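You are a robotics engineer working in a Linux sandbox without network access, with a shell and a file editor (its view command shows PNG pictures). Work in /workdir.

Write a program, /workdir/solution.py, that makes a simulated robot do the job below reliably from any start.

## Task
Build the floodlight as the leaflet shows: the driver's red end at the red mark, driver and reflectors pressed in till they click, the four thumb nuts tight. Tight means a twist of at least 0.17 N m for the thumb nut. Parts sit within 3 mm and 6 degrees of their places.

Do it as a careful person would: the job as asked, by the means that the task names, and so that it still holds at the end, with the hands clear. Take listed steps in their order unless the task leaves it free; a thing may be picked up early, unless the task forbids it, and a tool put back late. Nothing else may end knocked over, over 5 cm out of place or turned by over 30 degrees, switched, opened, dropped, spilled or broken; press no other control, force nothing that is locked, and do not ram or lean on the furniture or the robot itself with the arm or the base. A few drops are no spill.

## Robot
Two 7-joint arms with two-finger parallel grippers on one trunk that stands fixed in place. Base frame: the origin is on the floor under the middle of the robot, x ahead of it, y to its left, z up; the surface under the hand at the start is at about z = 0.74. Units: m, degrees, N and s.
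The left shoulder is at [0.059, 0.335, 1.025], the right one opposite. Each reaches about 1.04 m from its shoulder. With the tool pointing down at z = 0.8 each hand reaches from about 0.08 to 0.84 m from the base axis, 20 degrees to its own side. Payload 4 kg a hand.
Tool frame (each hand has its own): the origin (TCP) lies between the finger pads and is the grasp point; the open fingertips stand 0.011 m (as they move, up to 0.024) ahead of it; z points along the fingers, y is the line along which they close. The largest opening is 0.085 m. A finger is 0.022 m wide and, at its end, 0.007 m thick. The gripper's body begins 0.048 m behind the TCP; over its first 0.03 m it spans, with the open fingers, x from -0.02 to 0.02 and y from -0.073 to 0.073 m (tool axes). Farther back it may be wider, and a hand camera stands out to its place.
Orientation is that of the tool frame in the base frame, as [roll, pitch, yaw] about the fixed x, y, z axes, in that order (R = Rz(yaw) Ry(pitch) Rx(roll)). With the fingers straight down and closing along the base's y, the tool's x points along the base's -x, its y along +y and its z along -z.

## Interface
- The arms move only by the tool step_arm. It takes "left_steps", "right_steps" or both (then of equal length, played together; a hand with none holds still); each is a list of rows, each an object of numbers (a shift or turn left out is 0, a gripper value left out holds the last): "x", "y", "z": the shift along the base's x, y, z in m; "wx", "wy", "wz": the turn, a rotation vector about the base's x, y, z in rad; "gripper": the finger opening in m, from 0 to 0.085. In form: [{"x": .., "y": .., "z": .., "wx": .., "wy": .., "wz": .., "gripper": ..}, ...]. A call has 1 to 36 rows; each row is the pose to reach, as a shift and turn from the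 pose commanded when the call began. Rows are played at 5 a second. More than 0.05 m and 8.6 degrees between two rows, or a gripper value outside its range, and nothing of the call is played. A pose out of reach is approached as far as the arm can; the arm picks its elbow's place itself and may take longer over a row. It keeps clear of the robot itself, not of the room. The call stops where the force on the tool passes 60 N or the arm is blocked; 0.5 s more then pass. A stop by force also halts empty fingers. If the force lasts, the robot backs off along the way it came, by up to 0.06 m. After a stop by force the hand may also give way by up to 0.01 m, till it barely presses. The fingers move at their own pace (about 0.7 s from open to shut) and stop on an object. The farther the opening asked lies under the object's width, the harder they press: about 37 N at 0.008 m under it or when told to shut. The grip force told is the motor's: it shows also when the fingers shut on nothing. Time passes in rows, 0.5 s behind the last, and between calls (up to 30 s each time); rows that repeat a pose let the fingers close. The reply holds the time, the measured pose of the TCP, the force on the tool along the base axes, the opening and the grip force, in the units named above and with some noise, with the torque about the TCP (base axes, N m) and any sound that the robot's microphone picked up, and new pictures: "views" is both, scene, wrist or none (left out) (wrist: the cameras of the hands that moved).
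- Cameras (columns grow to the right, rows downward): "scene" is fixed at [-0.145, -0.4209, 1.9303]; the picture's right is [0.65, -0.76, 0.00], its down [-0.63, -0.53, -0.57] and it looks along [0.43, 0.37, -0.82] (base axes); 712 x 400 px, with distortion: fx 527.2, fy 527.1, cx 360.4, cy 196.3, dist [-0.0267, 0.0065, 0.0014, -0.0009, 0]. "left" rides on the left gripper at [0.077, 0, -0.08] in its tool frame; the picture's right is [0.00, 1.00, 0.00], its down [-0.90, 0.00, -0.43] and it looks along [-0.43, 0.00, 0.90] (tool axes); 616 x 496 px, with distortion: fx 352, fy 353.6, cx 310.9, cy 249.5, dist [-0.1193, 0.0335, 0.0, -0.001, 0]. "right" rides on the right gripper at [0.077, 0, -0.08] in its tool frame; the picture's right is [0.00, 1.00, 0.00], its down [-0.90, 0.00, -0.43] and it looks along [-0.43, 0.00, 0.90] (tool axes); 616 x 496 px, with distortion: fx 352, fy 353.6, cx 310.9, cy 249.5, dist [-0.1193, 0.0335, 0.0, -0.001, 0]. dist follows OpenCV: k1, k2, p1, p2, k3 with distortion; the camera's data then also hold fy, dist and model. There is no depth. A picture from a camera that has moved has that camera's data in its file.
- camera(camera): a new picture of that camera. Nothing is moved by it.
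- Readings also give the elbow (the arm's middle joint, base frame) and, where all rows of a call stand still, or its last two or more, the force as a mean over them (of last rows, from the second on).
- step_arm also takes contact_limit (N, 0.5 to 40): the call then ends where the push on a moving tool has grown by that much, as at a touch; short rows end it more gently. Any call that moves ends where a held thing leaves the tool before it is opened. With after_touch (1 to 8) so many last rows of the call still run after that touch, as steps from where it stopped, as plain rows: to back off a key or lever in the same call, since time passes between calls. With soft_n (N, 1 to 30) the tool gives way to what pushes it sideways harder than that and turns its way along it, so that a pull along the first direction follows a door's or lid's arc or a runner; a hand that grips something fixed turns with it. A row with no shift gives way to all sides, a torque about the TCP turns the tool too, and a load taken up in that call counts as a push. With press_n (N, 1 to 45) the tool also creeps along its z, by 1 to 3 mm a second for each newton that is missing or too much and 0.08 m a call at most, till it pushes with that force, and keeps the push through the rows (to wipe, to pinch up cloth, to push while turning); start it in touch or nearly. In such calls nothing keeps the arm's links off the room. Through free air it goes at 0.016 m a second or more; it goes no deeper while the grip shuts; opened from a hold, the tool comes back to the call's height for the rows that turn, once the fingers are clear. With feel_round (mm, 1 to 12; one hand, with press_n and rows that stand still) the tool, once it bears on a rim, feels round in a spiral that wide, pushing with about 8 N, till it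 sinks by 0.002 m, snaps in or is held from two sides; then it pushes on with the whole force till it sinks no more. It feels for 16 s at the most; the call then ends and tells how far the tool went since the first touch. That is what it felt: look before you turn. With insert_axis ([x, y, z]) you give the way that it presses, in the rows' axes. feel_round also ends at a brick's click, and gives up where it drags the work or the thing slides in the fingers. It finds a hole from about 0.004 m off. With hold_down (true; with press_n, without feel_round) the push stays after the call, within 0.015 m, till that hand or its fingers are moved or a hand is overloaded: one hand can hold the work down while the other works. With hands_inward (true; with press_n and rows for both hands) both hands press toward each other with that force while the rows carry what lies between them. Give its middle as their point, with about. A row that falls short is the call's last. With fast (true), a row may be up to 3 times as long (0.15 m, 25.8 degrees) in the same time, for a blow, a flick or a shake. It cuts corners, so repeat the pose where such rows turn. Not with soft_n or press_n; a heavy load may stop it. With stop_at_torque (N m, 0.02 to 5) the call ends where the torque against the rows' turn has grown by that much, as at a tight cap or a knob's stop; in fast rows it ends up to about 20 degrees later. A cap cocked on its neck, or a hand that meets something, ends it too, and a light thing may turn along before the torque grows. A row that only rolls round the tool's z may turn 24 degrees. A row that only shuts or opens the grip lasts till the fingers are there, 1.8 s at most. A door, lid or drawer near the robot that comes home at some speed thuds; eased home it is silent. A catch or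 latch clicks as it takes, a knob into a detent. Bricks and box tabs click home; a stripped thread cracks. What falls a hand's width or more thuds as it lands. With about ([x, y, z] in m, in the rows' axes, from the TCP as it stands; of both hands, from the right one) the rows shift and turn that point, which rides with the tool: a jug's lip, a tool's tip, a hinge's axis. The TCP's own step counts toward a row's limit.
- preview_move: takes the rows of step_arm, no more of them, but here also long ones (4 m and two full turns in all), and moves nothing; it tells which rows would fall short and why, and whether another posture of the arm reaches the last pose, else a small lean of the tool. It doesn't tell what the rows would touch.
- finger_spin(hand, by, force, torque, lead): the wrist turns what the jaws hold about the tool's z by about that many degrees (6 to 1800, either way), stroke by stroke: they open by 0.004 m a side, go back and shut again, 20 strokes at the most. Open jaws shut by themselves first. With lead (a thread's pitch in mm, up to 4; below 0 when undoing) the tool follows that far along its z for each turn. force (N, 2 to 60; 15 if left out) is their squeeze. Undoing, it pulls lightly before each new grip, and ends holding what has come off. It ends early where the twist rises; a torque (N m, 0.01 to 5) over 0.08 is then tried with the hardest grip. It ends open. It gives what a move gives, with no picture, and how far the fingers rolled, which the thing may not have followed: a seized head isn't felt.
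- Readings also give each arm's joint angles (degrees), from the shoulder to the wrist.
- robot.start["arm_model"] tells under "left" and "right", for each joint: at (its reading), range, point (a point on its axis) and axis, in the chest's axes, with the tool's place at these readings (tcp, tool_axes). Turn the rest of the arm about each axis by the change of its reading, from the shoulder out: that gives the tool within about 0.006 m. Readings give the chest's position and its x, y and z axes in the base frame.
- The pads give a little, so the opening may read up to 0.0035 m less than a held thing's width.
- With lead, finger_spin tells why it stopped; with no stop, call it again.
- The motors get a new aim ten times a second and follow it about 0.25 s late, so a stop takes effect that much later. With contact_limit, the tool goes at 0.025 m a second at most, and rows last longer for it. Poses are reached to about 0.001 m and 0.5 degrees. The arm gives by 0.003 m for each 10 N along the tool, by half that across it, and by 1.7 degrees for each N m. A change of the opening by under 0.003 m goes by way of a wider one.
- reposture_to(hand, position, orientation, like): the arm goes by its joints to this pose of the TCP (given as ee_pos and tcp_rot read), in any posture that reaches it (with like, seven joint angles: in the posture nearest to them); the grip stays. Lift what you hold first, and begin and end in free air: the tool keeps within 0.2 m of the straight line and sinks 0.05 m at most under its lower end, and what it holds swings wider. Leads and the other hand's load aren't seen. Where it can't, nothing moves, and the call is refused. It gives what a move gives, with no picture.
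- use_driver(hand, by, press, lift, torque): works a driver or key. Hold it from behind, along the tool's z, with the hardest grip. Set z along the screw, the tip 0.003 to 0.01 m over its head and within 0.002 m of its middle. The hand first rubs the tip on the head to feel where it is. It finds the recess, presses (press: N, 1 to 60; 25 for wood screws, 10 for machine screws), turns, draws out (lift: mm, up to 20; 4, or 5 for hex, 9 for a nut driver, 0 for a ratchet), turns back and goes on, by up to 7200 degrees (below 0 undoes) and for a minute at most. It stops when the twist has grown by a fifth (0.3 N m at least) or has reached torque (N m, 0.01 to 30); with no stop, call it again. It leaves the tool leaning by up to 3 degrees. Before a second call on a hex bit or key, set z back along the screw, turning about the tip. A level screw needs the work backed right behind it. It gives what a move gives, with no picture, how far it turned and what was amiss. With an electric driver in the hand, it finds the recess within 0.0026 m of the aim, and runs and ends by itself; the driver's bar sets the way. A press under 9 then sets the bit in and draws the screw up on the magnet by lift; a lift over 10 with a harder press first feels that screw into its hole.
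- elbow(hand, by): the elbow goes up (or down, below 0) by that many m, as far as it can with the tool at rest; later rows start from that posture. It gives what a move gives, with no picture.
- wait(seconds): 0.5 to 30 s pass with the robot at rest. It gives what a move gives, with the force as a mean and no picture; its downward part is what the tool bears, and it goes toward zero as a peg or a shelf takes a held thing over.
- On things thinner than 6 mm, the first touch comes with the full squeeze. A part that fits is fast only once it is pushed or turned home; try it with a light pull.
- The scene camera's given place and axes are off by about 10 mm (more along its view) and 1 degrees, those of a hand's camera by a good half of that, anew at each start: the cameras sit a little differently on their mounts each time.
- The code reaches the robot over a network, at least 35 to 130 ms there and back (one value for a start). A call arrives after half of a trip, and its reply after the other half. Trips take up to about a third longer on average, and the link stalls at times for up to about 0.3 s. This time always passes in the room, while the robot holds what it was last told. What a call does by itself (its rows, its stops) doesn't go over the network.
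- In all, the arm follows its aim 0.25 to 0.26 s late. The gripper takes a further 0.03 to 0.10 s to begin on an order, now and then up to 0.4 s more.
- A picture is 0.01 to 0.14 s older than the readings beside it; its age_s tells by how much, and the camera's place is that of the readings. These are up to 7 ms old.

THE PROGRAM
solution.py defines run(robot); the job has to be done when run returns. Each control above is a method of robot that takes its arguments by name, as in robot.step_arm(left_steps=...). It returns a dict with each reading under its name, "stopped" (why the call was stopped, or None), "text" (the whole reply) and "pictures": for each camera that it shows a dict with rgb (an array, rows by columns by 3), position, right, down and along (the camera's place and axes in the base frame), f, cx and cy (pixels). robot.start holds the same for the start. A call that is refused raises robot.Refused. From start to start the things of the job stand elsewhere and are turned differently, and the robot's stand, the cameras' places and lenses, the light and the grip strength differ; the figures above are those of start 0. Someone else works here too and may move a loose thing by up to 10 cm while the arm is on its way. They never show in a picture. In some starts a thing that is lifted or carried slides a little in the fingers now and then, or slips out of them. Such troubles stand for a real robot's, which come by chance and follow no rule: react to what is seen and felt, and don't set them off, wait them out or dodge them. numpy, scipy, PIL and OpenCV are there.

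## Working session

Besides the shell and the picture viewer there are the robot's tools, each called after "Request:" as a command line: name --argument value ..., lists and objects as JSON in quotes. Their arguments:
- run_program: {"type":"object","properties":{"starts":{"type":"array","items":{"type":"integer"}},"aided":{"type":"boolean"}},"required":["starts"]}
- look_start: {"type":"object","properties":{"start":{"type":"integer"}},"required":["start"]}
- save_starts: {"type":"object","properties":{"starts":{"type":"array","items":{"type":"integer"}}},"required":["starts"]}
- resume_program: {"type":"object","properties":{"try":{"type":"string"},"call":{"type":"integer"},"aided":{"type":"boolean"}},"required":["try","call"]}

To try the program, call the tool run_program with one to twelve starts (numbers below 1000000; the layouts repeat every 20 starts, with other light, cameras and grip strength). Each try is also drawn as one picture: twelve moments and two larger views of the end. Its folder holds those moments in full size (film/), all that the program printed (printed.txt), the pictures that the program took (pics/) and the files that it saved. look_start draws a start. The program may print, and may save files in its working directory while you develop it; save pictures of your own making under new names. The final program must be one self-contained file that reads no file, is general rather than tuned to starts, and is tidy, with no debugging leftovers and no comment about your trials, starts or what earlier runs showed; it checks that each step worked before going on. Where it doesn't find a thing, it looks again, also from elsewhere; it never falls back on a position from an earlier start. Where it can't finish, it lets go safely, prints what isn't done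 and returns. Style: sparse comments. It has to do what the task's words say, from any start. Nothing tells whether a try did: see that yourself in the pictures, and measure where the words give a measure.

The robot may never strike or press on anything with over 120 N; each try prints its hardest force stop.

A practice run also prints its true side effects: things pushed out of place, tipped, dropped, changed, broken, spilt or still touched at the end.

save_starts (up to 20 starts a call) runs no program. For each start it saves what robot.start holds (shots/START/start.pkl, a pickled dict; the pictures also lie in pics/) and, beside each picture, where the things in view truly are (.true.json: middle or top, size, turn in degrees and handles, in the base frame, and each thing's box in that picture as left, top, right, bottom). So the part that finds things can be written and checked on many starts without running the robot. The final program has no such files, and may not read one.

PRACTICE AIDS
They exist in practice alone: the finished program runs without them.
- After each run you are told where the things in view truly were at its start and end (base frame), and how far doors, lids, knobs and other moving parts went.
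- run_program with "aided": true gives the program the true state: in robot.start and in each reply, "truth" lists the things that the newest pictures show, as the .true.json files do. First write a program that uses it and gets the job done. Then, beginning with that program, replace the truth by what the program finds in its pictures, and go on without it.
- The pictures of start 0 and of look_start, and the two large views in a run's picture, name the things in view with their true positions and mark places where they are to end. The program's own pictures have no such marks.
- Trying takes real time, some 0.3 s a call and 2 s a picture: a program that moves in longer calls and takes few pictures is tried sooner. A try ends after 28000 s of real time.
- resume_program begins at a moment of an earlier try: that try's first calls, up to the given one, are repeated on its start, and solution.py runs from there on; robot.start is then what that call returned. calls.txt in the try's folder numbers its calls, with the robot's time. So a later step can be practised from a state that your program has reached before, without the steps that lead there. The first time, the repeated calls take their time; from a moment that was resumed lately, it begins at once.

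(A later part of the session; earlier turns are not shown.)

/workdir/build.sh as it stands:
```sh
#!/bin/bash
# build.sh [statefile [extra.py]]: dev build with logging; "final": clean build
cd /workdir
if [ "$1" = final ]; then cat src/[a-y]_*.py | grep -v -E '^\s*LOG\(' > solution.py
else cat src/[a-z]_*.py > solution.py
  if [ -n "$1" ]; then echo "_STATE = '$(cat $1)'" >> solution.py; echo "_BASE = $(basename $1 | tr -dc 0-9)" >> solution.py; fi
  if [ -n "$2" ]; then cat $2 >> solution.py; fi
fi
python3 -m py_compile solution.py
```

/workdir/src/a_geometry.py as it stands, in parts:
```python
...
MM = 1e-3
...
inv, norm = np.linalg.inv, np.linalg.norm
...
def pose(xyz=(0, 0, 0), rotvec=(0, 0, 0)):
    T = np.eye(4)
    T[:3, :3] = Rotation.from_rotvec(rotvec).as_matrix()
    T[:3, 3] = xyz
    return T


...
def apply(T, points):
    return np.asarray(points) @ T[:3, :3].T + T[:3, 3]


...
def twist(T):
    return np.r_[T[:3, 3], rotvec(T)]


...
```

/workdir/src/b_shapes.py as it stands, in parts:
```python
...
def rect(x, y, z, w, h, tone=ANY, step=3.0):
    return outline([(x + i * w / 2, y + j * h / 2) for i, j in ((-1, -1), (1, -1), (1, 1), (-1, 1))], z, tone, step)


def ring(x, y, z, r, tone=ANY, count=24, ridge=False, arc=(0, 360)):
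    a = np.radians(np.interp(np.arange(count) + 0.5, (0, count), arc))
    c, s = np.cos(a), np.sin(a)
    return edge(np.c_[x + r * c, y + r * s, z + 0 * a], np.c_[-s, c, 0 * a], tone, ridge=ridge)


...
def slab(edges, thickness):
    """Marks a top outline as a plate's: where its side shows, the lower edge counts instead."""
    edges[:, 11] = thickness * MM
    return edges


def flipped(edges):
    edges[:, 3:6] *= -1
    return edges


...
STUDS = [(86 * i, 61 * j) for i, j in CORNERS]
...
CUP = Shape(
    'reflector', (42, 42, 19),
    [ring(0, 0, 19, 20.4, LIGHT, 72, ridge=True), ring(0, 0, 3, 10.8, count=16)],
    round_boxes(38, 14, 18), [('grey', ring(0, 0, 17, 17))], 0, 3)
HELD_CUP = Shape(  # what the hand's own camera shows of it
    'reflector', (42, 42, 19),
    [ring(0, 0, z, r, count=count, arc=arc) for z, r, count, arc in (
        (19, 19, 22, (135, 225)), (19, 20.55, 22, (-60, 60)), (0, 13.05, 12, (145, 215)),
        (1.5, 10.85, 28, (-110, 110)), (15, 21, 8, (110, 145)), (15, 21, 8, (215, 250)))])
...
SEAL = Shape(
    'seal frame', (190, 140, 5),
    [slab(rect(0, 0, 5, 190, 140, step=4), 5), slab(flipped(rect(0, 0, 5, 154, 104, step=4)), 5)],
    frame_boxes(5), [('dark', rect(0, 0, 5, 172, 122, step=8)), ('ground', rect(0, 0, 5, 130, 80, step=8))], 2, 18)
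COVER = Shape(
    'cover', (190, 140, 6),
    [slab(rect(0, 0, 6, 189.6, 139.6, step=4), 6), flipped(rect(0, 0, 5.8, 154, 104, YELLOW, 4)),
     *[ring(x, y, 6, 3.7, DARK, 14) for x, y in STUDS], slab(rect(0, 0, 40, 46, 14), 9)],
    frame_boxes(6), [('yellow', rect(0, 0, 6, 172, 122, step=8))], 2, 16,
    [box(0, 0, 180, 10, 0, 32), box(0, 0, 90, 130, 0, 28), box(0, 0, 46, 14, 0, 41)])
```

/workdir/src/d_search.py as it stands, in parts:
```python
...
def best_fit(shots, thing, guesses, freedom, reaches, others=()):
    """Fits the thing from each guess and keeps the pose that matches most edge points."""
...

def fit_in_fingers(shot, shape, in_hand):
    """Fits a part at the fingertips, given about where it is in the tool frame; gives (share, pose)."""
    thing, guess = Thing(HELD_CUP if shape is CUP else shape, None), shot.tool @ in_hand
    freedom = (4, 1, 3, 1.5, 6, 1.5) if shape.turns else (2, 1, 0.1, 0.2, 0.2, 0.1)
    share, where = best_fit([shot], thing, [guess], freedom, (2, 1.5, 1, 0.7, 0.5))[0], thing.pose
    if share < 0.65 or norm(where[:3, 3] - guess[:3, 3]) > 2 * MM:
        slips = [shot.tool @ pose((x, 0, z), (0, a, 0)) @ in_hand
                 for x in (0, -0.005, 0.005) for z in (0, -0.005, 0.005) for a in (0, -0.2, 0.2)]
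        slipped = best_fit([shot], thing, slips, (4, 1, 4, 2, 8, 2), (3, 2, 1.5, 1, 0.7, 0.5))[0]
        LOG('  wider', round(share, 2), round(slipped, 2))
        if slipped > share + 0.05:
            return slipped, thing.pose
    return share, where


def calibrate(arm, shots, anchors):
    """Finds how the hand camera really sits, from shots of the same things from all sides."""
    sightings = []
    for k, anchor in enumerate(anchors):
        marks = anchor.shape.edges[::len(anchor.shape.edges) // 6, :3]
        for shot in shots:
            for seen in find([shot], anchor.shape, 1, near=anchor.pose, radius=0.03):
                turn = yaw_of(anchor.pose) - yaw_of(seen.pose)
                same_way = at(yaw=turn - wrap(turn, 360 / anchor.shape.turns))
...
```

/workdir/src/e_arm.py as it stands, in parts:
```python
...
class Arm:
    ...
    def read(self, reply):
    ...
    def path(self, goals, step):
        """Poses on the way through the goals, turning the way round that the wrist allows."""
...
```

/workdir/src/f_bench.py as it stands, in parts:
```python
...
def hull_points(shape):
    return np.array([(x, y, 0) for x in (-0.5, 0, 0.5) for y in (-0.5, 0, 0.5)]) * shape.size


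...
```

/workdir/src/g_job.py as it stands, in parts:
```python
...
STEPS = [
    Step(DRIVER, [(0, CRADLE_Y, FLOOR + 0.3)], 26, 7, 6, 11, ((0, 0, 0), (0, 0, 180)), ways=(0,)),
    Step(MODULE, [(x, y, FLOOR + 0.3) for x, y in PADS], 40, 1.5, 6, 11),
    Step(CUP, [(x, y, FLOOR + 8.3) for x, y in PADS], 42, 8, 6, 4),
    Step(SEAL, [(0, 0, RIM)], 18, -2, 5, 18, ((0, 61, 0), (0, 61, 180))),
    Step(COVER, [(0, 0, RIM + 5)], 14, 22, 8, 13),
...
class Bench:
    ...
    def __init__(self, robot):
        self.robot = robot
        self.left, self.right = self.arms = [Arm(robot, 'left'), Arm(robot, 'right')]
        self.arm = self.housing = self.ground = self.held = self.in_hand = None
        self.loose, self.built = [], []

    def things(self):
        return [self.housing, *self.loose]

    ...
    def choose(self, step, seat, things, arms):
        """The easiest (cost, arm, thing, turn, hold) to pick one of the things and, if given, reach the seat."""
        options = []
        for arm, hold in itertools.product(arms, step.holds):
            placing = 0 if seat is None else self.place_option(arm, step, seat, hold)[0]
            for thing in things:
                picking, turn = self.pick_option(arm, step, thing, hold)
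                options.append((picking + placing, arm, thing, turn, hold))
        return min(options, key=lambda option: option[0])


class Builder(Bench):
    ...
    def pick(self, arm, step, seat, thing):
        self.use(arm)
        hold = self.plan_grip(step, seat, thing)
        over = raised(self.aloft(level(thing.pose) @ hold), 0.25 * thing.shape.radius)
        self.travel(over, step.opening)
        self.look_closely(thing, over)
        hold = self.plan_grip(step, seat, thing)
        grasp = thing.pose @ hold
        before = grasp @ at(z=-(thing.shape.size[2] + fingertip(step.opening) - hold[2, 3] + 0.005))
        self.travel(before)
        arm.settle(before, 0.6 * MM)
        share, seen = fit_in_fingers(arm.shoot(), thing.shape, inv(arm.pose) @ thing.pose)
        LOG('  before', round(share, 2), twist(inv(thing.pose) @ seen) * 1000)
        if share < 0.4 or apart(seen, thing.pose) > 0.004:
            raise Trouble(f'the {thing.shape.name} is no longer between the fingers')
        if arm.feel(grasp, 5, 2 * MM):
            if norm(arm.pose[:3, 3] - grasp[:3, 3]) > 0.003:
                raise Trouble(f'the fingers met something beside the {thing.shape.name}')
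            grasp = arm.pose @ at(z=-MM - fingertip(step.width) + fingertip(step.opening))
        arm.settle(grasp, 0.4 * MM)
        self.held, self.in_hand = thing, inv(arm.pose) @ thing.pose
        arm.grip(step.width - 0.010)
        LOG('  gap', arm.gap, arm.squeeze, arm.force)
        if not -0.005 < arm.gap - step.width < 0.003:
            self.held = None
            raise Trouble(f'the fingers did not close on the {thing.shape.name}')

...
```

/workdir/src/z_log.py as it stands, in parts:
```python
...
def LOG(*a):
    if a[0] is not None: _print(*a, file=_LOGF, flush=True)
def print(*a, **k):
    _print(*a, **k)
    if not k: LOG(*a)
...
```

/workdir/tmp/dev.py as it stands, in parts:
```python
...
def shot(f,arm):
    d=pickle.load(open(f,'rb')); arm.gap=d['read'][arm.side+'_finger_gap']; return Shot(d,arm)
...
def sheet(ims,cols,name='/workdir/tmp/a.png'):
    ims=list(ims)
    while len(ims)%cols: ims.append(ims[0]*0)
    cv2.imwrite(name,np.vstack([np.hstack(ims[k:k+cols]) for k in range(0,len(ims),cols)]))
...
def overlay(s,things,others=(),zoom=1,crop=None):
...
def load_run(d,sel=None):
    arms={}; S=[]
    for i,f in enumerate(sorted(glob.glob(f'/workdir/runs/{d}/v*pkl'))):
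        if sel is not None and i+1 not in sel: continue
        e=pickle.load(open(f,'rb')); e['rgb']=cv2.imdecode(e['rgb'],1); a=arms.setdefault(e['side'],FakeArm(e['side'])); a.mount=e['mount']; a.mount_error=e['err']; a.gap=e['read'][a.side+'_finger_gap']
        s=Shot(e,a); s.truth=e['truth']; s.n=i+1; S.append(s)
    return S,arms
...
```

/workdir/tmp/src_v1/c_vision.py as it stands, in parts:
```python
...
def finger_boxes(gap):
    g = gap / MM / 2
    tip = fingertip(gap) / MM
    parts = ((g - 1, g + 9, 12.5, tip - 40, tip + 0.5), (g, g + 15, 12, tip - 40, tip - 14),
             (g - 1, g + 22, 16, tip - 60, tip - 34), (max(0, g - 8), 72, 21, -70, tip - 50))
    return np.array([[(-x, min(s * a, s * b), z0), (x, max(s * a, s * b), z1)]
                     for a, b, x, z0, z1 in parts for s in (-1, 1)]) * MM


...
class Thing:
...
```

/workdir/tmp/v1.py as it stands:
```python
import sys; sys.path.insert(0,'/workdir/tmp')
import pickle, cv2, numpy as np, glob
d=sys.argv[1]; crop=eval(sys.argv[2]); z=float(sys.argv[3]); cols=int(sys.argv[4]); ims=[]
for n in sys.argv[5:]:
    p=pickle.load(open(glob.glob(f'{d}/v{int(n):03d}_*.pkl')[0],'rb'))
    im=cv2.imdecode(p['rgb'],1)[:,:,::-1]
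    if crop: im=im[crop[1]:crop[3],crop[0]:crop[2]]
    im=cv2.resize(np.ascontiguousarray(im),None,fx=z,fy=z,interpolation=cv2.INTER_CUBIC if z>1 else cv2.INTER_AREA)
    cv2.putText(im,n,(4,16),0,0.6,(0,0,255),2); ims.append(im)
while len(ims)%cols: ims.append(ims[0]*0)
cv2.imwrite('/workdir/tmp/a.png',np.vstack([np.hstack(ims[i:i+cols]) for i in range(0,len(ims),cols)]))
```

```bash
cd /workdir && grep -v cand runs/012_start1/log.txt | cut -c1-170 | awk '/^seal frame/{p=1} p||/stock|fine|!!|^[a-zL]|seated|wider|tight/' | head -110
```

```text
stock [('hou', 456, 159, 747), ('dri', 524, -85, 733), ('LED', 439, -47, 741), ('LED', 439, -119, 741), ('LED', 439, -190, 742), ('ref', 267, 265, 748), ('ref', 258, 118,
init right 17 [  2.6   1.8 -13.5   0.    6.1  -2.8]
fine right 17 [  2.4   1.6 -13.1  -0.3   6.3  -0.7]
init left 9 [ 2.1  5.7 10.8  1.9 -2.7  0.9]
fine left 9 [ 2.   5.5 11.   1.3 -2.5  1.3]
stock [('hou', 455, 168, 740), ('dri', 529, -80, 746), ('LED', 444, -43, 754), ('LED', 444, -116, 752), ('LED', 444, -187, 753), ('ref', 462, -284, 739), ('ref', 266, 275
driver left 0.32 call 49
  !! 78 None ['heard: snap']
  seated 0.81 139 [-0.7 -0.1  0.3 -4.2 20.9  0.4] ('true err', array([ 0.4,  0.3, -0.1]), -146.0, 0, [0.758, 0.782])
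LED module left 0.21 call 86
  seated 0.94 105 [-0.5  0.1 -0.3  6.2 13.   8.1] ('true err', array([0.1, 0.1, 0.1]), -145.0, 0, [0.758, 0.769])
LED module right 0.2 call 117
  seated 0.9 101 [  0.3   0.3   0.1   0.1 -13.    0.8] ('true err', array([-0.4, -0.3, -0.4]), -146.0, 0, [0.758, 0.769])
LED module left 0.21 call 152
  seated 0.85 95 [ 0.2 -0.4 -0.3  5.3  8.7 -1.5] ('true err', array([ 1. , -0.1, -0. ]), -146.0, 0, [0.758, 0.769])
reflector left 0.24 call 185
  !! 211 stopped in row 12 (left hand): the force on the tool changed by as much as was asked; the commanded pose now lies on the row's line, as far along as the tool got
  seated 0.94 68 [-0.2  0.4  0.7  5.8 14.9  0. ] ('true err', array([ 0.3, -0.4,  0.1]), -59.0, 0, [0.766, 0.785])
reflector right 0.21 call 220
  wider 0.4 0.8
  !! 241 None ['heard: snap']
  seated 0.85 61 [ -0.5  -0.1   0.  -11.7  31.1  -0. ] ('true err', array([-0.3, -0.2, -1.7]), -57.0, 0, [0.766, 0.785])
reflector right 0.26 call 250
  !! 281 None ['heard: snap']
  seated 0.83 60 [0.  0.7 0.1 1.1 7.8 0. ] ('true err', array([-1. , -0.6, -1.6]), 95.0, 0, [0.766, 0.785])
seal frame left 0.29 call 289
  grasp cost 0.29 wind 62 room 0.014
  seen 0.88 400 [322.6 472.4 757.9] 83.7 tilt 0.0 ('true err', array([0.6, 0.4, 0.4]), -96.0, 0, [0.758, 0.763])
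  grasp cost 0.29 wind 62 room 0.014
  before 0.92 [ 0.9 -0.2  0.9 -5.3  2.4 -0.2]
  gap 0.0179 31.3 [-0.5  0.8  0.3]
  held 93 0.93 [  1.1  -0.6  -0.7  -9.9 -13.8   0.5] ('true err', array([ 0.9, -0.4, -0.3]), -96.0, 0, [0.778, 0.783])
  held 94 0.93 [ -0.6   0.1   0.2 -11.9  18.4  -4.1] ('true err', array([ 0.3,  0.5, -0.6]), -146.0, 1, [0.833, 0.842])
  housing 0.83 409 [-1.4 -0.3  0.8 -0.5  0.2  1.6]
  held 95 0.86 [ 0.6 -0.4  1.2 60.7 70.7  8.7] ('true err', array([-0.5, -0.1,  1.1]), -146.0, 1, [0.815, 0.822])
  housing 0.79 350 [ 0.1  0.2  0.4 -0.2  0.1  0.6]
  held 96 0.92 [ 0.3 -0.1  0.3 18.6 27.2  2.4] ('true err', array([-1.5, -0.3,  1.1]), -146.0, 5, [0.795, 0.82])
  housing 0.79 318 [ 0.  -0.   0.2 -0.1  0.1 -0.9]
  held 97 0.88 [ 0.4 -0.   0.2 -0.   8.9  5.1] ('true err', array([-0.7,  0.2,  0.7]), -146.0, 6, [0.786, 0.818])
  pressed 5 [  2.    1.  -13.9  -3.5  -5.6   2.3] [-1.9 -1.8  1.3] 0
  !! 321 stopped in row 6 (left hand): it sank and bears again, or is held from two sides; the commanded pose is now the measured one ['the left tool went since the first
  wider 0.82 0.85
  held 98 0.82 [ 1.6 -0.2  3.9  1.5 85.4  1.7] ('true err', array([-2.9, -1.6,  5.5]), -146.0, 3, [0.786, 0.802])
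  pressed 10 [  2.4   1.3  -7.8   6.6 -44.3   5.1] [-0.5  0.7  0.3] 0
  wider 0.93 0.89
  held 99 0.93 [ -0.3   0.3  -3.  -19.7 -50.1  -6.6] ('true err', array([-1.7, -1.2,  2.1]), -146.0, 3, [0.806, 0.821])
  wider 0.95 0.95
  held 100 0.95 [ -0.6   0.3  -3.  -33.6 -80.1  -8.4] ('true err', array([-0.6, -0.8, -0.3]), -146.0, 7, [0.82, 0.85])
  housing 0.85 398 [-0.1  0.3 -0.2  0.3  0.2 -1.1]
  held 101 0.95 [ -1.2   0.   -0.1  -9.2 -15.7  -2.4] ('true err', array([ 0.4, -0.2, -0. ]), -146.0, 2, [0.813, 0.824])
  housing 0.84 348 [ 0.  -0.2  0.1  0.   0.1  0.4]
  held 102 0.86 [ 0.6 -0.4  1.2 55.6 62.4  9. ] ('true err', array([-1.1, -0.3,  0.9]), -146.0, 1, [0.806, 0.815])
  housing 0.8 332 [-0.1  0.2  0.   0.   0.1 -0. ]
  held 103 0.83 [ 0.2 -0.1  0.3 16.7 19.9  2.6] ('true err', array([-1.3,  0. ,  1.1]), -146.0, 5, [0.789, 0.815])
  pressed 5 [  1.4   1.1 -14.1  -8.7  -1.4  -6.3] [-1.3  2.6  1.6] 0
  !! 339 stopped in row 6 (left hand): it sank and bears again, or is held from two sides; the commanded pose is now the measured one ['the left tool went since the first
  held 104 0.91 [  1.1   0.    0.6 -20.    1.8  -0.1] ('true err', array([-1.7, -0.5,  0.8]), -146.0, 0, [0.786, 0.792])
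  pressed 10 [  2.3   1.9  -4.6  59.9 -66.5   3.9] [0.1 1.3 0.1] 0
  held 105 0.84 [-0.1 -0.1  0.1  9.   2.6  0.6] ('true err', array([-2.6, -0.3,  0.7]), -146.0, 0, [0.805, 0.811])
  held 106 0.86 [ -0.3   0.4  -1.4 -46.4 -38.9  -9.7] ('true err', array([-1.2, -0.8,  0.1]), -146.0, 6, [0.822, 0.853])
  housing 0.86 401 [-0.4  0.  -0.1  0.1  0.1 -0.3]
  held 107 0.98 [ -0.4   0.1  -0.1 -20.2 -26.   -3.3] ('true err', array([-1.6, -0.2, -0.7]), -146.0, 3, [0.811, 0.828])
  housing 0.84 347 [ 0.5 -0.2  0.1  0.   0.   0.9]
  held 108 0.98 [-0.1 -0.1  0.1  3.3  1.2  0.3] ('true err', array([-1.1, -0.9, -0.4]), -146.0, 1, [0.804, 0.814])
  housing 0.81 334 [ 0.2 -0.1 -0.1  0.1  0.1 -0.8]
  held 109 0.91 [ 0.1 -0.1  0.4 15.6 13.2  2. ] ('true err', array([-0.8, -0.3, -0.4]), -146.0, 2, [0.796, 0.807])
  pressed 5 [  1.5   0.  -13.4   4.3   3.3  -1.6] [-1.1  0.5  0.6] 0
  held 110 0.89 [-0.  -0.1  0.9 24.6 24.4 -2.7] ('true err', array([-2.3, -0.6,  0.1]), -149.0, 0, [0.786, 0.791])
  pressed 10 [  2.5   6.4   0.7  -8.9 -30.1  47. ] [-3.8 -0.1  9.5] 0
Looking again: the seal frame does not go into its seat.
Looking again: there is no free spot for the seal frame.
Looking again: there is no free spot for the seal frame.
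Looking again: there is no free spot for the seal frame.
Looking again: there is no free spot for the seal frame.
Looking again: there is no free spot for the seal frame.
Looking again: there is no free spot for the seal frame.
Stopped: the seal frame could not be fitted.
Not done: seal frame, cover, thumb nut, thumb nut, thumb nut, thumb nut.
```

```bash
cd /workdir && python3 tmp/v1.py runs/012_start1 None 0.9 3 93 94 95 96 104 110
```

```text
(no output)
```

View /workdir/tmp/a.png

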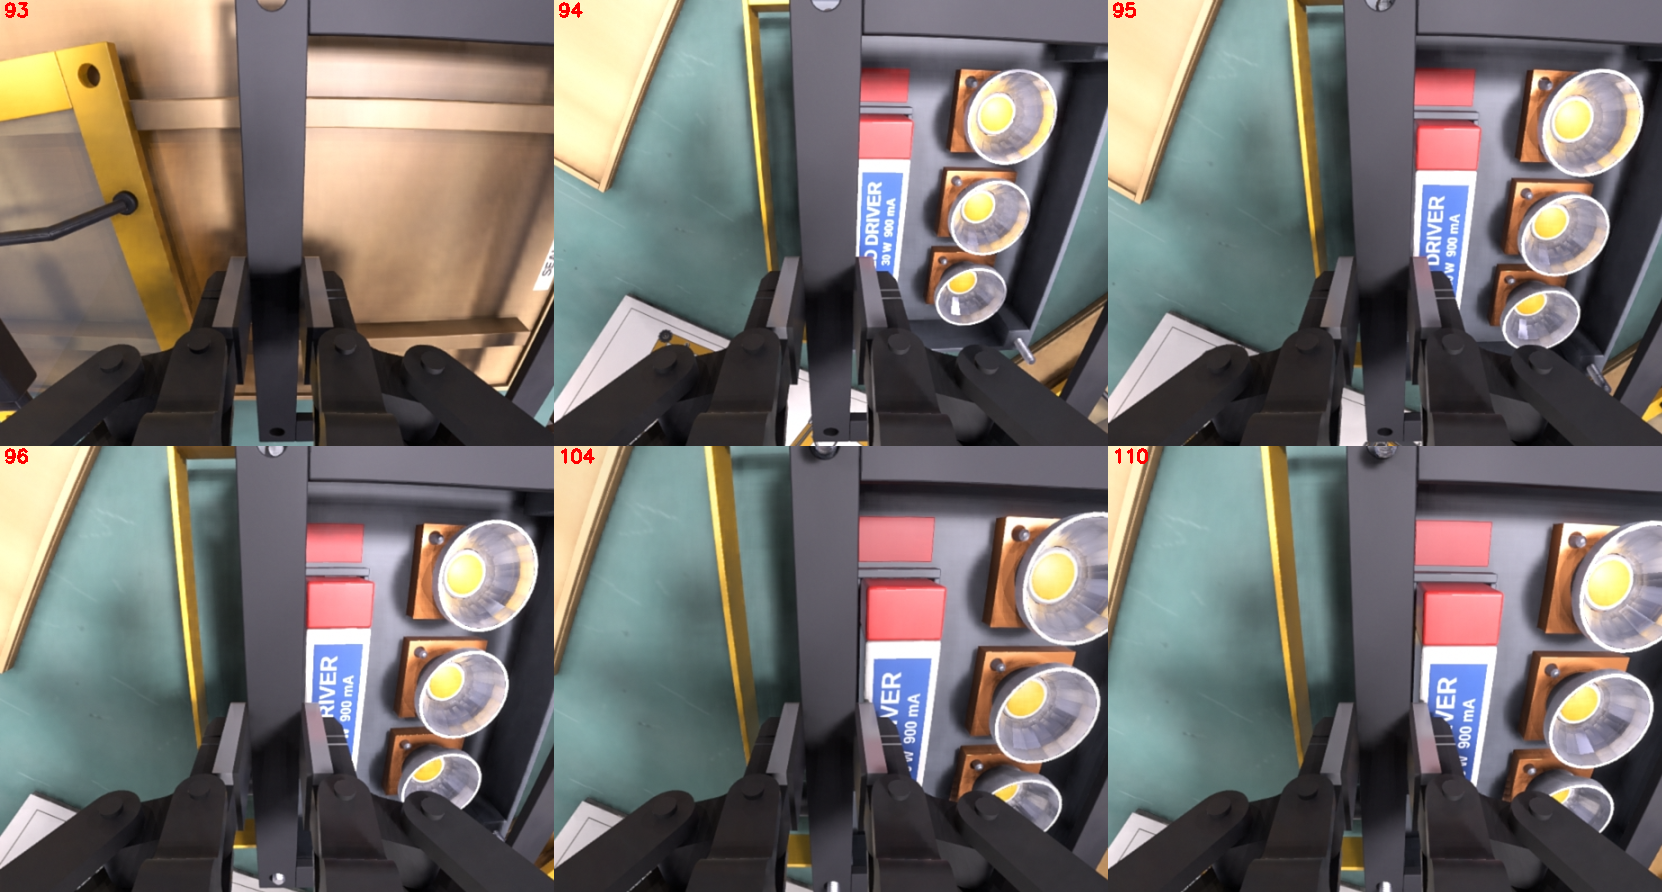

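```bash
cd /workdir && python3 - <<'E'
s=open('src/d_search.py').read()
a=s.index('def fit_in_fingers'); b=s.index('def calibrate')
s=s[:a]+'''def fit_in_fingers(shot, shape, in_hand):
    """Fits a part at the fingertips, given about where it is in the tool frame; gives (share, pose).

    A larger slip is believed only where it matches clearly better than a smaller one.
    """
    thing, guess = Thing(HELD_CUP if shape is CUP else shape, None), shot.tool @ in_hand
    slips = [shot.tool @ pose((x, 0, z), (0, a, 0)) @ in_hand
             for x in (0, -0.005, 0.005) for z in (0, -0.005, 0.005) for a in (0, -0.2, 0.2)]
    best = -1, guess
    for guesses, freedom, reaches in (
            ([guess], (1, 0.5, 0.5, 0.3, 0.5, 0.5) if shape.turns else (1, 0.5, 0.1, 0.2, 0.2, 0.1), (1, 1, 0.7, 0.5)),
            ([guess], (3, 1, 3, 1, 4, 1.5) if shape.turns else (2, 1, 0.1, 0.2, 0.2, 0.1), (2, 1.5, 1, 0.7, 0.5)),
            (slips, (4, 1, 4, 1, 8, 2), (3, 2, 1.5, 1, 0.7, 0.5))):
        share, _ = best_fit([shot], thing, guesses, freedom, reaches)
        LOG('     stage', round(share, 2), twist(inv(guess) @ thing.pose) * 1000)
        if share > best[0] + 0.06:
            best = share, thing.pose
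        if best[0] > 0.8 and norm(best[1][:3, 3] - guess[:3, 3]) < 2 * MM:
            break
    return best


'''+s[b:]
open('src/d_search.py','w').write(s)
s=open('src/b_shapes.py').read()
s=s.replace("slab(flipped(rect(0, 0, 5, 154, 104, step=4)), 5)],","slab(flipped(rect(0, 0, 5, 154, 104, step=4)), 5),\n     *[slab(flipped(ring(x, y, 5, 3.75, count=14)), 0) for x, y in STUDS]],")
open('src/b_shapes.py','w').write(s)
E
cat > tmp/c3.py <<'E'
import sys; sys.path.insert(0,'/workdir/tmp')
import dev; from dev import *
dev.LOG=print
ims=[]
for d,sel in (('012_start1',[93,94,95,96,97]),('009_start0',[19,20,21])):
  S,arms=load_run(d,sel)
  best=[]
  step=STEPS[3]
  dev.LOG=lambda *a:None
  ih=max([inv(h) for h in step.holds],key=lambda h:fit_in_fingers(S[0],SEAL,h)[0]); ih0=ih
  dev.LOG=print
  for s in S:
    sh,T=fit_in_fingers(s,SEAL,ih); ih=inv(s.tool)@T
    tr=[t for t in s.truth if t['name']=='seal frame'][0]
    z=apply(T,hull_points(SEAL))[:,2]
    print(s.n,round(sh,2),twist(inv(ih0)@ih)*1000,'z',round(z.min(),4),round(z.max()+.005,4),tr['foot_top_z'],(apply(T,(0,0,.0025))-tr['centre'])*1000)
    ims.append(overlay(s,[Thing(SEAL,T)]))
sheet([ims[i] for i in (0,2,5,7)],2)
E
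python3 tmp/c3.py
```

```text
     stage 0.88 [ 0.5  -0.35 -0.3   5.47  1.29  2.91]
93 0.88 [ 0.5  -0.35 -0.3   5.47  1.29  2.91] z 0.7771 0.7831 [0.778, 0.783] [1.   0.25 0.08]
     stage 0.95 [ 0.1  -0.08  0.02 -7.49  8.31 -2.  ]
94 0.95 [ 0.6  -0.44 -0.28 -2.03  9.59  0.94] z 0.8325 0.8426 [0.833, 0.842] [ 0.2   0.59 -0.43]
     stage 0.82 [ 0.    0.   -0.02 -3.06  2.79 -0.31]
95 0.82 [ 0.6  -0.43 -0.3  -5.09 12.39  0.64] z 0.8139 0.8222 [0.815, 0.822] [ 0.37 -0.02  0.08]
     stage 0.81 [-0.04 -0.    0.04 -0.27  0.14 -0.47]
96 0.81 [ 0.56 -0.43 -0.27 -5.37 12.52  0.18] z 0.7957 0.8197 [0.795, 0.82] [-0.36 -0.05 -0.27]
     stage 0.75 [ 0.26 -0.14  0.19 -0.38  0.82  6.56]
     stage 0.77 [ 0.48 -0.26  0.49 16.79 23.94 10.  ]
     stage 0.82 [ 1.98 -0.55  4.25 25.95 92.22 13.48]
97 0.82 [  2.6   -0.96   3.97  20.66 104.78  13.24] z 0.7984 0.8126 [0.786, 0.818] [-0.89 -0.16  3.52]
     stage 0.7 [ 0.57 -0.28  0.21 -8.96  5.07 -0.37]
     stage 0.75 [  1.2   -0.51  -0.16 -13.09  12.9    2.39]
     stage 0.82 [  1.28  -0.64  -0.39 -14.03  15.88   4.11]
19 0.82 [  1.28  -0.64  -0.39 -14.03  15.88   4.11] z 0.8353 0.8451 [0.837, 0.843] [-0.26  0.78  0.22]
     stage 0.86 [ 0.05 -0.21 -0.09 -1.68  1.88  2.5 ]
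20 0.86 [  1.33  -0.85  -0.48 -15.7   17.77   6.61] z 0.8138 0.8218 [0.814, 0.822] [-0.8   0.26 -0.23]
     stage 0.88 [ 0.03 -0.02 -0.15  0.35  1.42 -0.05]
21 0.88 [  1.36  -0.87  -0.63 -15.36  19.19   6.54] z 0.806 0.8146 [0.803, 0.818] [-1.04  0.93  0.28]
```

View /workdir/tmp/a.png

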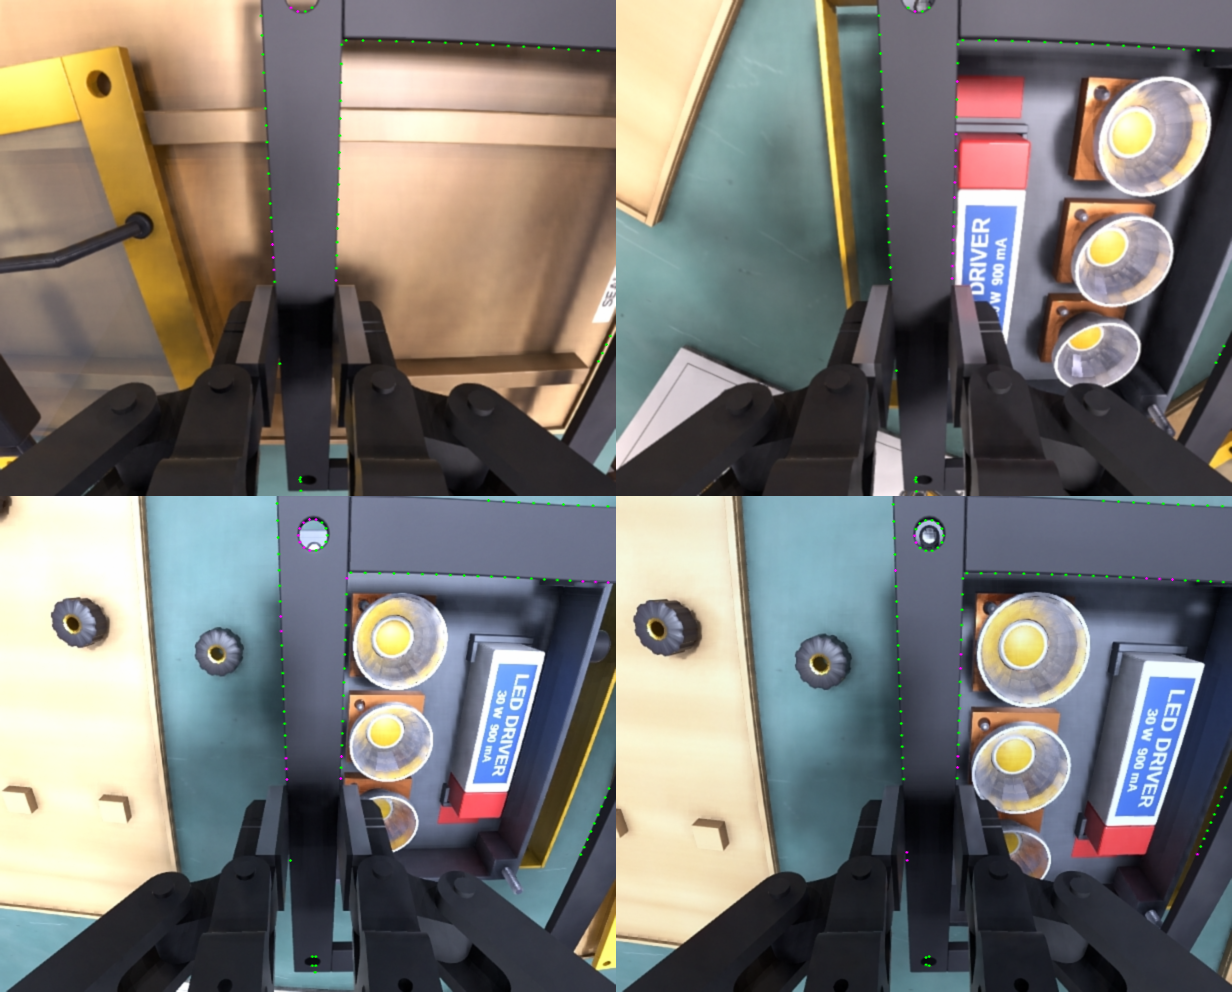

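```bash
cd /workdir && python3 - <<'E'
s=open('src/c_vision.py').read()
s=s.replace('''((g - 1, g + 9, 12.5, tip - 40, tip + 0.5), (g, g + 15, 12, tip - 40, tip - 14),
             (g - 1, g + 22, 16, tip - 60, tip - 34), (max(0, g - 8), 72, 21, -70, tip - 50))''','''((g - 0.5, g + 9, 12.5, tip - 40, tip + 0.5), (g, g + 15, 12, tip - 40, tip - 14),
             (g, g + 22, 16, tip - 60, tip - 34), (max(0.72 * g, g - 8), 72, 21, -70, tip - 50))''')
open('src/c_vision.py','w').write(s)
s=open('src/d_search.py').read()
s=s.replace("(3, 1, 3, 1, 4, 1.5)","(3, 1, 3, 0.5, 4, 1.5)").replace("(slips, (4, 1, 4, 1, 8, 2)","(slips, (4, 1, 4, 0.5, 8, 2)")
open('src/d_search.py','w').write(s)
s=open('src/b_shapes.py').read()
s=s.replace("*[slab(flipped(ring(x, y, 5, 3.75, count=14)), 0) for x, y in STUDS]","*[ring(x, y, 5, 3.75, count=14) for x, y in STUDS]")
open('src/b_shapes.py','w').write(s)
E
python3 tmp/c3.py
```

```text
     stage 0.93 [ 0.47 -0.26 -0.15  6.18  0.61  1.55]
93 0.93 [ 0.47 -0.26 -0.15  6.18  0.61  1.55] z 0.7773 0.7832 [0.778, 0.783] [1.09 0.26 0.24]
     stage 0.94 [ 0.07 -0.11 -0.13 -7.47  7.31 -1.6 ]
94 0.94 [ 0.54 -0.37 -0.28 -1.3   7.92 -0.02] z 0.8326 0.8425 [0.833, 0.842] [ 0.28  0.57 -0.42]
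     stage 0.88 [ 0.01 -0.03  0.07 -3.22  2.93 -0.26]
95 0.88 [ 0.56 -0.41 -0.21 -4.52 10.85 -0.26] z 0.8141 0.8222 [0.815, 0.822] [ 0.43 -0.01  0.18]
     stage 0.83 [ 0.    0.01 -0.08 -1.74  1.84 -0.15]
96 0.83 [ 0.56 -0.4  -0.28 -6.26 12.69 -0.41] z 0.7957 0.8198 [0.795, 0.82] [-0.33 -0.08 -0.29]
     stage 0.81 [ 0.29 -0.01  0.14 -2.1   5.09  4.91]
97 0.81 [ 0.85 -0.41 -0.15 -8.32 17.79  4.49] z 0.7861 0.8164 [0.786, 0.818] [ 0.6   0.44 -0.78]
     stage 0.84 [ 0.54 -0.29  0.22 -8.71  3.05  0.05]
19 0.84 [ 0.54 -0.29  0.22 -8.71  3.05  0.05] z 0.8375 0.8441 [0.837, 0.843] [0.54 0.5  0.83]
     stage 0.84 [ 0.47 -0.04  0.11 -3.18  4.01  0.22]
20 0.84 [  1.01  -0.33   0.33 -11.89   7.06   0.25] z 0.8158 0.8213 [0.814, 0.822] [-0.41 -0.22  0.58]
     stage 0.89 [ 0.07  0.04 -0.06  1.62  0.06  0.64]
21 0.89 [  1.08  -0.29   0.26 -10.27   7.12   0.89] z 0.8054 0.817 [0.803, 0.818] [-0.65  0.41  1.18]
```

View /workdir/tmp/a.png

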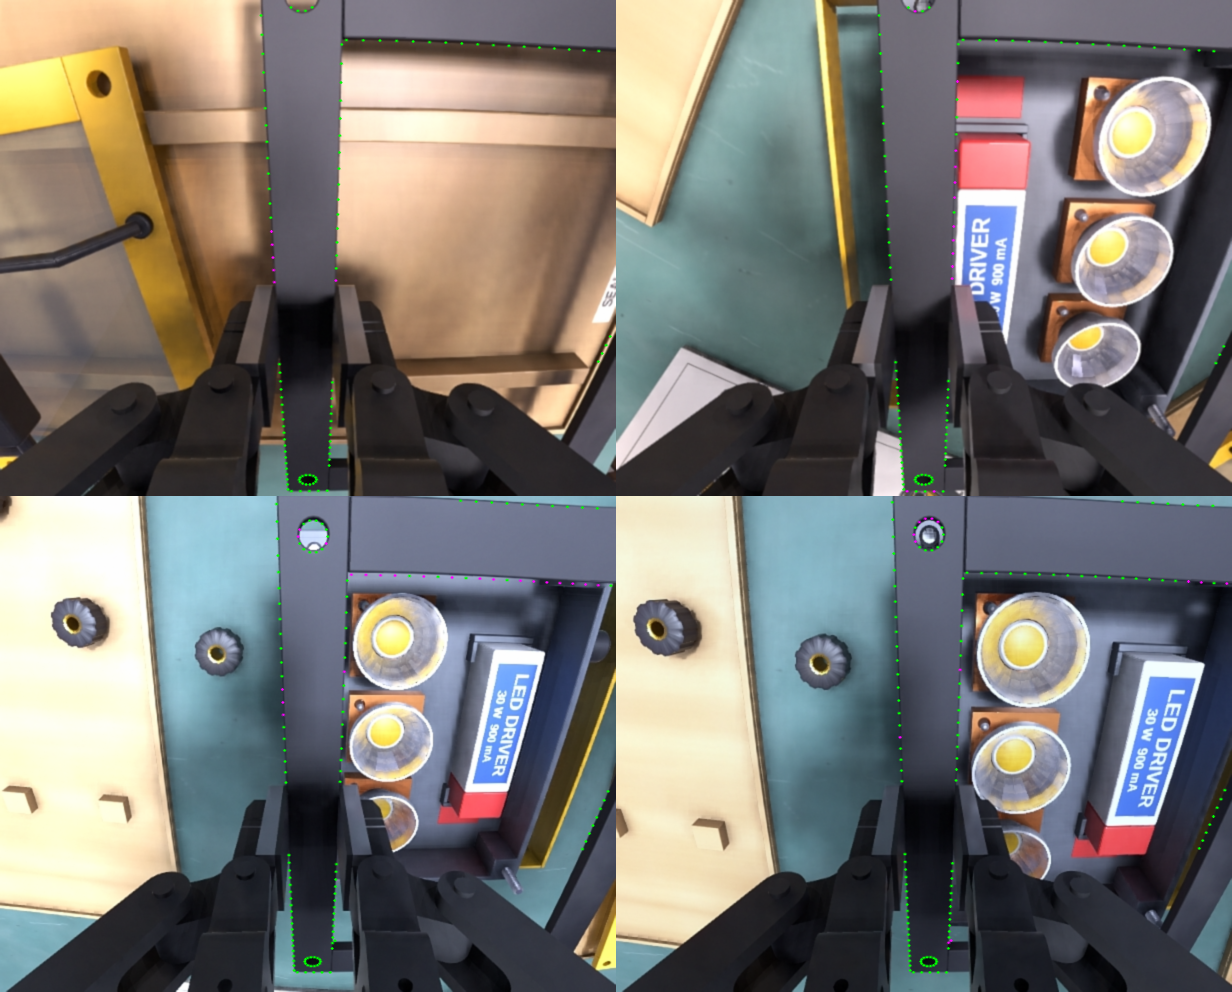

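```bash
cd /workdir && python3 - <<'E'
s=open('src/g_job.py').read()
s=s.replace('''        options = []
        for spot in sorted(spots''','''        options = [(3, self.origins[thing.shape])] if thing.shape in self.origins else []
        for spot in sorted(spots''')
s=s.replace('''        self.loose, self.built = [], []

''','''        self.loose, self.built = [], []
        self.origins = {}  # where the large parts lay, to put them back there

''')
s=s.replace('''        self.held, self.in_hand = thing, inv(arm.pose) @ thing.pose
''','''        if thing.shape in (SEAL, COVER):
            self.origins.setdefault(thing.shape, thing.pose)
        self.held, self.in_hand = thing, inv(arm.pose) @ thing.pose
''')
open('src/g_job.py','w').write(s)
E
cat > tmp/s.sh <<'E'
#!/bin/bash
# summary of runs
for d in /workdir/runs/$1_*; do echo "== $(basename $d)"; grep -v -E "cand|stage" $d/log.txt | awk '
/^(driver|LED|reflector|seal|cover|thumb)/ {cur=$0; shown=0; next}
function show(){ if(!shown&&cur){print "["cur"]"; shown=1}; print substr($0,1,190)}
/^  held/ {if($3<0.62) show(); next}
/^  (seen|before|seated)/ {if($2<0.68) show(); next}
/^  housing/ {if($2<0.52) show(); next}
/^  grasp cost/ {if($3>1.5) show(); next}
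/^  pressed/ {if($2==10) show(); next}
/^  spun/ {if($3<0.55) show(); next}
/heard: snap/ {next}
/twist at the wrist/ {next}
/^(init|fine|stock)/ {next}
/twists/ {tw=tw" "$(NF-3)$(NF-2)$(NF-1)NF-2; sq=$NF; next}
{show()}
END {print "twists" tw, "grip", sq}'; done
E
chmod +x tmp/s.sh; ./build.sh
```

```text
(no output)
```

Request:
run_program --starts '[1,4,9]' --aided true

```text
start 1: the program ran to its end; ended at 1790 s after 656 calls; force stops 0; side effects: none; picture: runs/013_start1/film.png
truly, at the start (base frame, m): floodlight housing middle [0.462, 0.156, 0.772], turned -146.0 degrees; led module middle [0.445, -0.043, 0.759], turned -90.0 degrees; led module middle [0.445, -0.115, 0.759], turned -90.0 degrees; led module middle [0.445, -0.187, 0.759], turned -90.0 degrees; seal frame middle [0.322, 0.472, 0.76], turned -96.0 degrees; glazed cover middle [0.496, 0.476, 0.778], turned -90.0 degrees; led driver middle [0.529, -0.08, 0.758], turned 68.0 degrees; reflector cup middle [0.265, 0.275, 0.749], turned 44.0 degrees; reflector cup middle [0.256, 0.128, 0.749], turned -18.0 degrees; reflector cup middle [0.462, -0.284, 0.749], turned 151.0 degrees; thumb nut middle [0.243, 0.021, 0.748], turned 142.0 degrees; thumb nut middle [0.314, -0.104, 0.754], turned 85.0 degrees; thumb nut middle [0.379, -0.119, 0.754], turned 63.0 degrees; thumb nut middle [0.383, -0.21, 0.754], turned -140.0 degrees; address label middle [0.545, -0.395, 0.815], turned -90.0 degrees; floodlight leaflet middle [0.729, 0.248, 0.873], turned -86.0 degrees
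truly, at the end (base frame, m): floodlight housing middle [0.459, 0.162, 0.772], turned -148.0 degrees; led module middle [0.482, 0.219, 0.763], turned -148.0 degrees; led module middle [0.439, 0.193, 0.763], turned -148.0 degrees; led module middle [0.397, 0.166, 0.763], turned -148.0 degrees; seal frame middle [0.452, 0.174, 0.788], turned -148.0 degrees; glazed cover middle [0.451, 0.174, 0.811], turned -148.0 degrees; led driver middle [0.47, 0.144, 0.77], turned -148.0 degrees; reflector cup middle [0.439, 0.193, 0.776], turned -59.0 degrees; reflector cup middle [0.482, 0.219, 0.776], turned -61.0 degrees; reflector cup middle [0.397, 0.166, 0.776], turned 93.0 degrees; thumb nut middle [0.556, 0.168, 0.805], turned 147.0 degrees; thumb nut middle [0.41, 0.077, 0.805], turned 122.0 degrees; thumb nut middle [0.492, 0.272, 0.805], turned 132.0 degrees; thumb nut middle [0.346, 0.181, 0.805], turned -102.0 degrees; floodlight cover board middle [0.397, 0.464, 0.749], turned -96.0 degrees; red banana plug middle [0.469, -0.71, 0.746], turned 0.0 degrees
Looking again: the housing is no longer where it was.
The floodlight is built.

start 4: the program ran to its end; ended at 1653 s after 585 calls; force stops 0; side effects: none; picture: runs/013_start4/film.png
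truly, at the start (base frame, m): floodlight housing middle [0.441, 0.235, 0.772], turned -169.0 degrees; led module middle [0.528, -0.01, 0.759], turned -90.0 degrees; led module middle [0.528, -0.082, 0.759], turned -90.0 degrees; led module middle [0.528, -0.154, 0.759], turned -90.0 degrees; seal frame middle [0.406, 0.494, 0.76], turned -89.0 degrees; glazed cover middle [0.591, 0.524, 0.778], turned 90.0 degrees; led driver middle [0.6, -0.082, 0.758], turned -90.0 degrees; reflector cup middle [0.407, 0.088, 0.749], turned -127.0 degrees; reflector cup middle [0.636, 0.234, 0.749], turned 147.0 degrees; reflector cup middle [0.437, -0.125, 0.755], turned 165.0 degrees; thumb nut middle [0.414, 0.009, 0.754], turned 44.0 degrees; thumb nut middle [0.38, -0.055, 0.754], turned 90.0 degrees; thumb nut middle [0.38, -0.109, 0.754], turned 90.0 degrees; thumb nut middle [0.56, -0.263, 0.748], turned 121.0 degrees; address label middle [0.645, -0.345, 0.815], turned -90.0 degrees; floodlight parts board middle [0.488, -0.082, 0.747], turned -90.0 degrees
truly, at the end (base frame, m): floodlight housing middle [0.438, 0.23, 0.772], turned -168.0 degrees; led module middle [0.48, 0.275, 0.763], turned 12.0 degrees; led module middle [0.431, 0.265, 0.763], turned 12.0 degrees; led module middle [0.382, 0.255, 0.763], turned 12.0 degrees; seal frame middle [0.436, 0.243, 0.788], turned 12.0 degrees; glazed cover middle [0.436, 0.244, 0.811], turned -168.0 degrees; led driver middle [0.443, 0.208, 0.77], turned -168.0 degrees; reflector cup middle [0.48, 0.275, 0.776], turned -25.0 degrees; reflector cup middle [0.431, 0.265, 0.776], turned -125.0 degrees; reflector cup middle [0.382, 0.255, 0.776], turned -34.0 degrees; thumb nut middle [0.532, 0.201, 0.805], turned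 61.0 degrees; thumb nut middle [0.364, 0.166, 0.805], turned 120.0 degrees; thumb nut middle [0.507, 0.321, 0.805], turned 164.0 degrees; thumb nut middle [0.339, 0.286, 0.805], turned 121.0 degrees; floodlight cover board middle [0.482, 0.495, 0.749], turned -89.0 degrees; red banana plug middle [0.569, -0.661, 0.746], turned 0.0 degrees
Looking again: the thumb nut does not come free.
The floodlight is built.

start 9: the program ran to its end; ended at 1835 s after 765 calls; force stops 0; side effects: none; picture: runs/013_start9/film.png
truly, at the start (base frame, m): floodlight housing middle [0.566, 0.025, 0.772], turned 176.0 degrees; led module middle [0.548, -0.146, 0.759], turned -87.0 degrees; led module middle [0.551, -0.218, 0.759], turned -87.0 degrees; led module middle [0.554, -0.29, 0.759], turned -87.0 degrees; seal frame middle [0.439, 0.386, 0.76], turned -101.0 degrees; glazed cover middle [0.687, 0.402, 0.776], turned -108.0 degrees; led driver middle [0.608, -0.185, 0.758], turned 78.0 degrees; reflector cup middle [0.369, -0.396, 0.749], turned 118.0 degrees; reflector cup middle [0.648, -0.29, 0.755], turned -77.0 degrees; reflector cup middle [0.386, 0.072, 0.749], turned -72.0 degrees; thumb nut middle [0.468, -0.144, 0.754], turned 163.0 degrees; thumb nut middle [0.336, -0.237, 0.75], turned -14.0 degrees; thumb nut middle [0.388, -0.263, 0.754], turned -136.0 degrees; thumb nut middle [0.431, -0.308, 0.754], turned 93.0 degrees; floodlight parts board middle [0.511, -0.22, 0.747], turned -87.0 degrees; address label middle [0.645, -0.495, 0.815], turned -90.0 degrees
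truly, at the end (base frame, m): floodlight housing middle [0.557, 0.025, 0.772], turned 173.0 degrees; led module middle [0.611, 0.056, 0.763], turned -7.0 degrees; led module middle [0.562, 0.061, 0.763], turned -7.0 degrees; led module middle [0.512, 0.067, 0.763], turned -7.0 degrees; seal frame middle [0.558, 0.04, 0.788], turned -7.0 degrees; glazed cover middle [0.558, 0.039, 0.811], turned -7.0 degrees; led driver middle [0.555, 0.003, 0.77], turned 173.0 degrees; reflector cup middle [0.562, 0.061, 0.776], turned -113.0 degrees; reflector cup middle [0.512, 0.067, 0.776], turned 37.0 degrees; reflector cup middle [0.611, 0.056, 0.776], turned 9.0 degrees; thumb nut middle [0.466, -0.011, 0.805], turned 172.0 degrees; thumb nut middle [0.652, 0.089, 0.805], turned 6.0 degrees; thumb nut middle [0.677, 0.052, 0.748], turned -51.0 degrees; thumb nut middle [0.637, -0.032, 0.805], turned 101.0 degrees; floodlight leaflet middle [0.828, 0.018, 0.873], turned -90.0 degrees; floodlight cover board middle [0.514, 0.372, 0.749], turned -101.0 degrees
Looking again: the reflector is no longer between the fingers.
Looking again: the thumb nut is not on its stud.
Looking again: no thumb nut is to be seen.
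Looking again: no thumb nut is to be seen.
Looking again: no thumb nut is to be seen.
Looking again: the right arm fell short of a pose.
Looking again: the right arm fell short of a pose.
Looking again: the right arm fell short of a pose.
Looking again: the right arm fell short of a pose.
Stopped: the thumb nut could not be fitted.
Stopped: the right arm fell short of a pose.
Not done: thumb nut.
```

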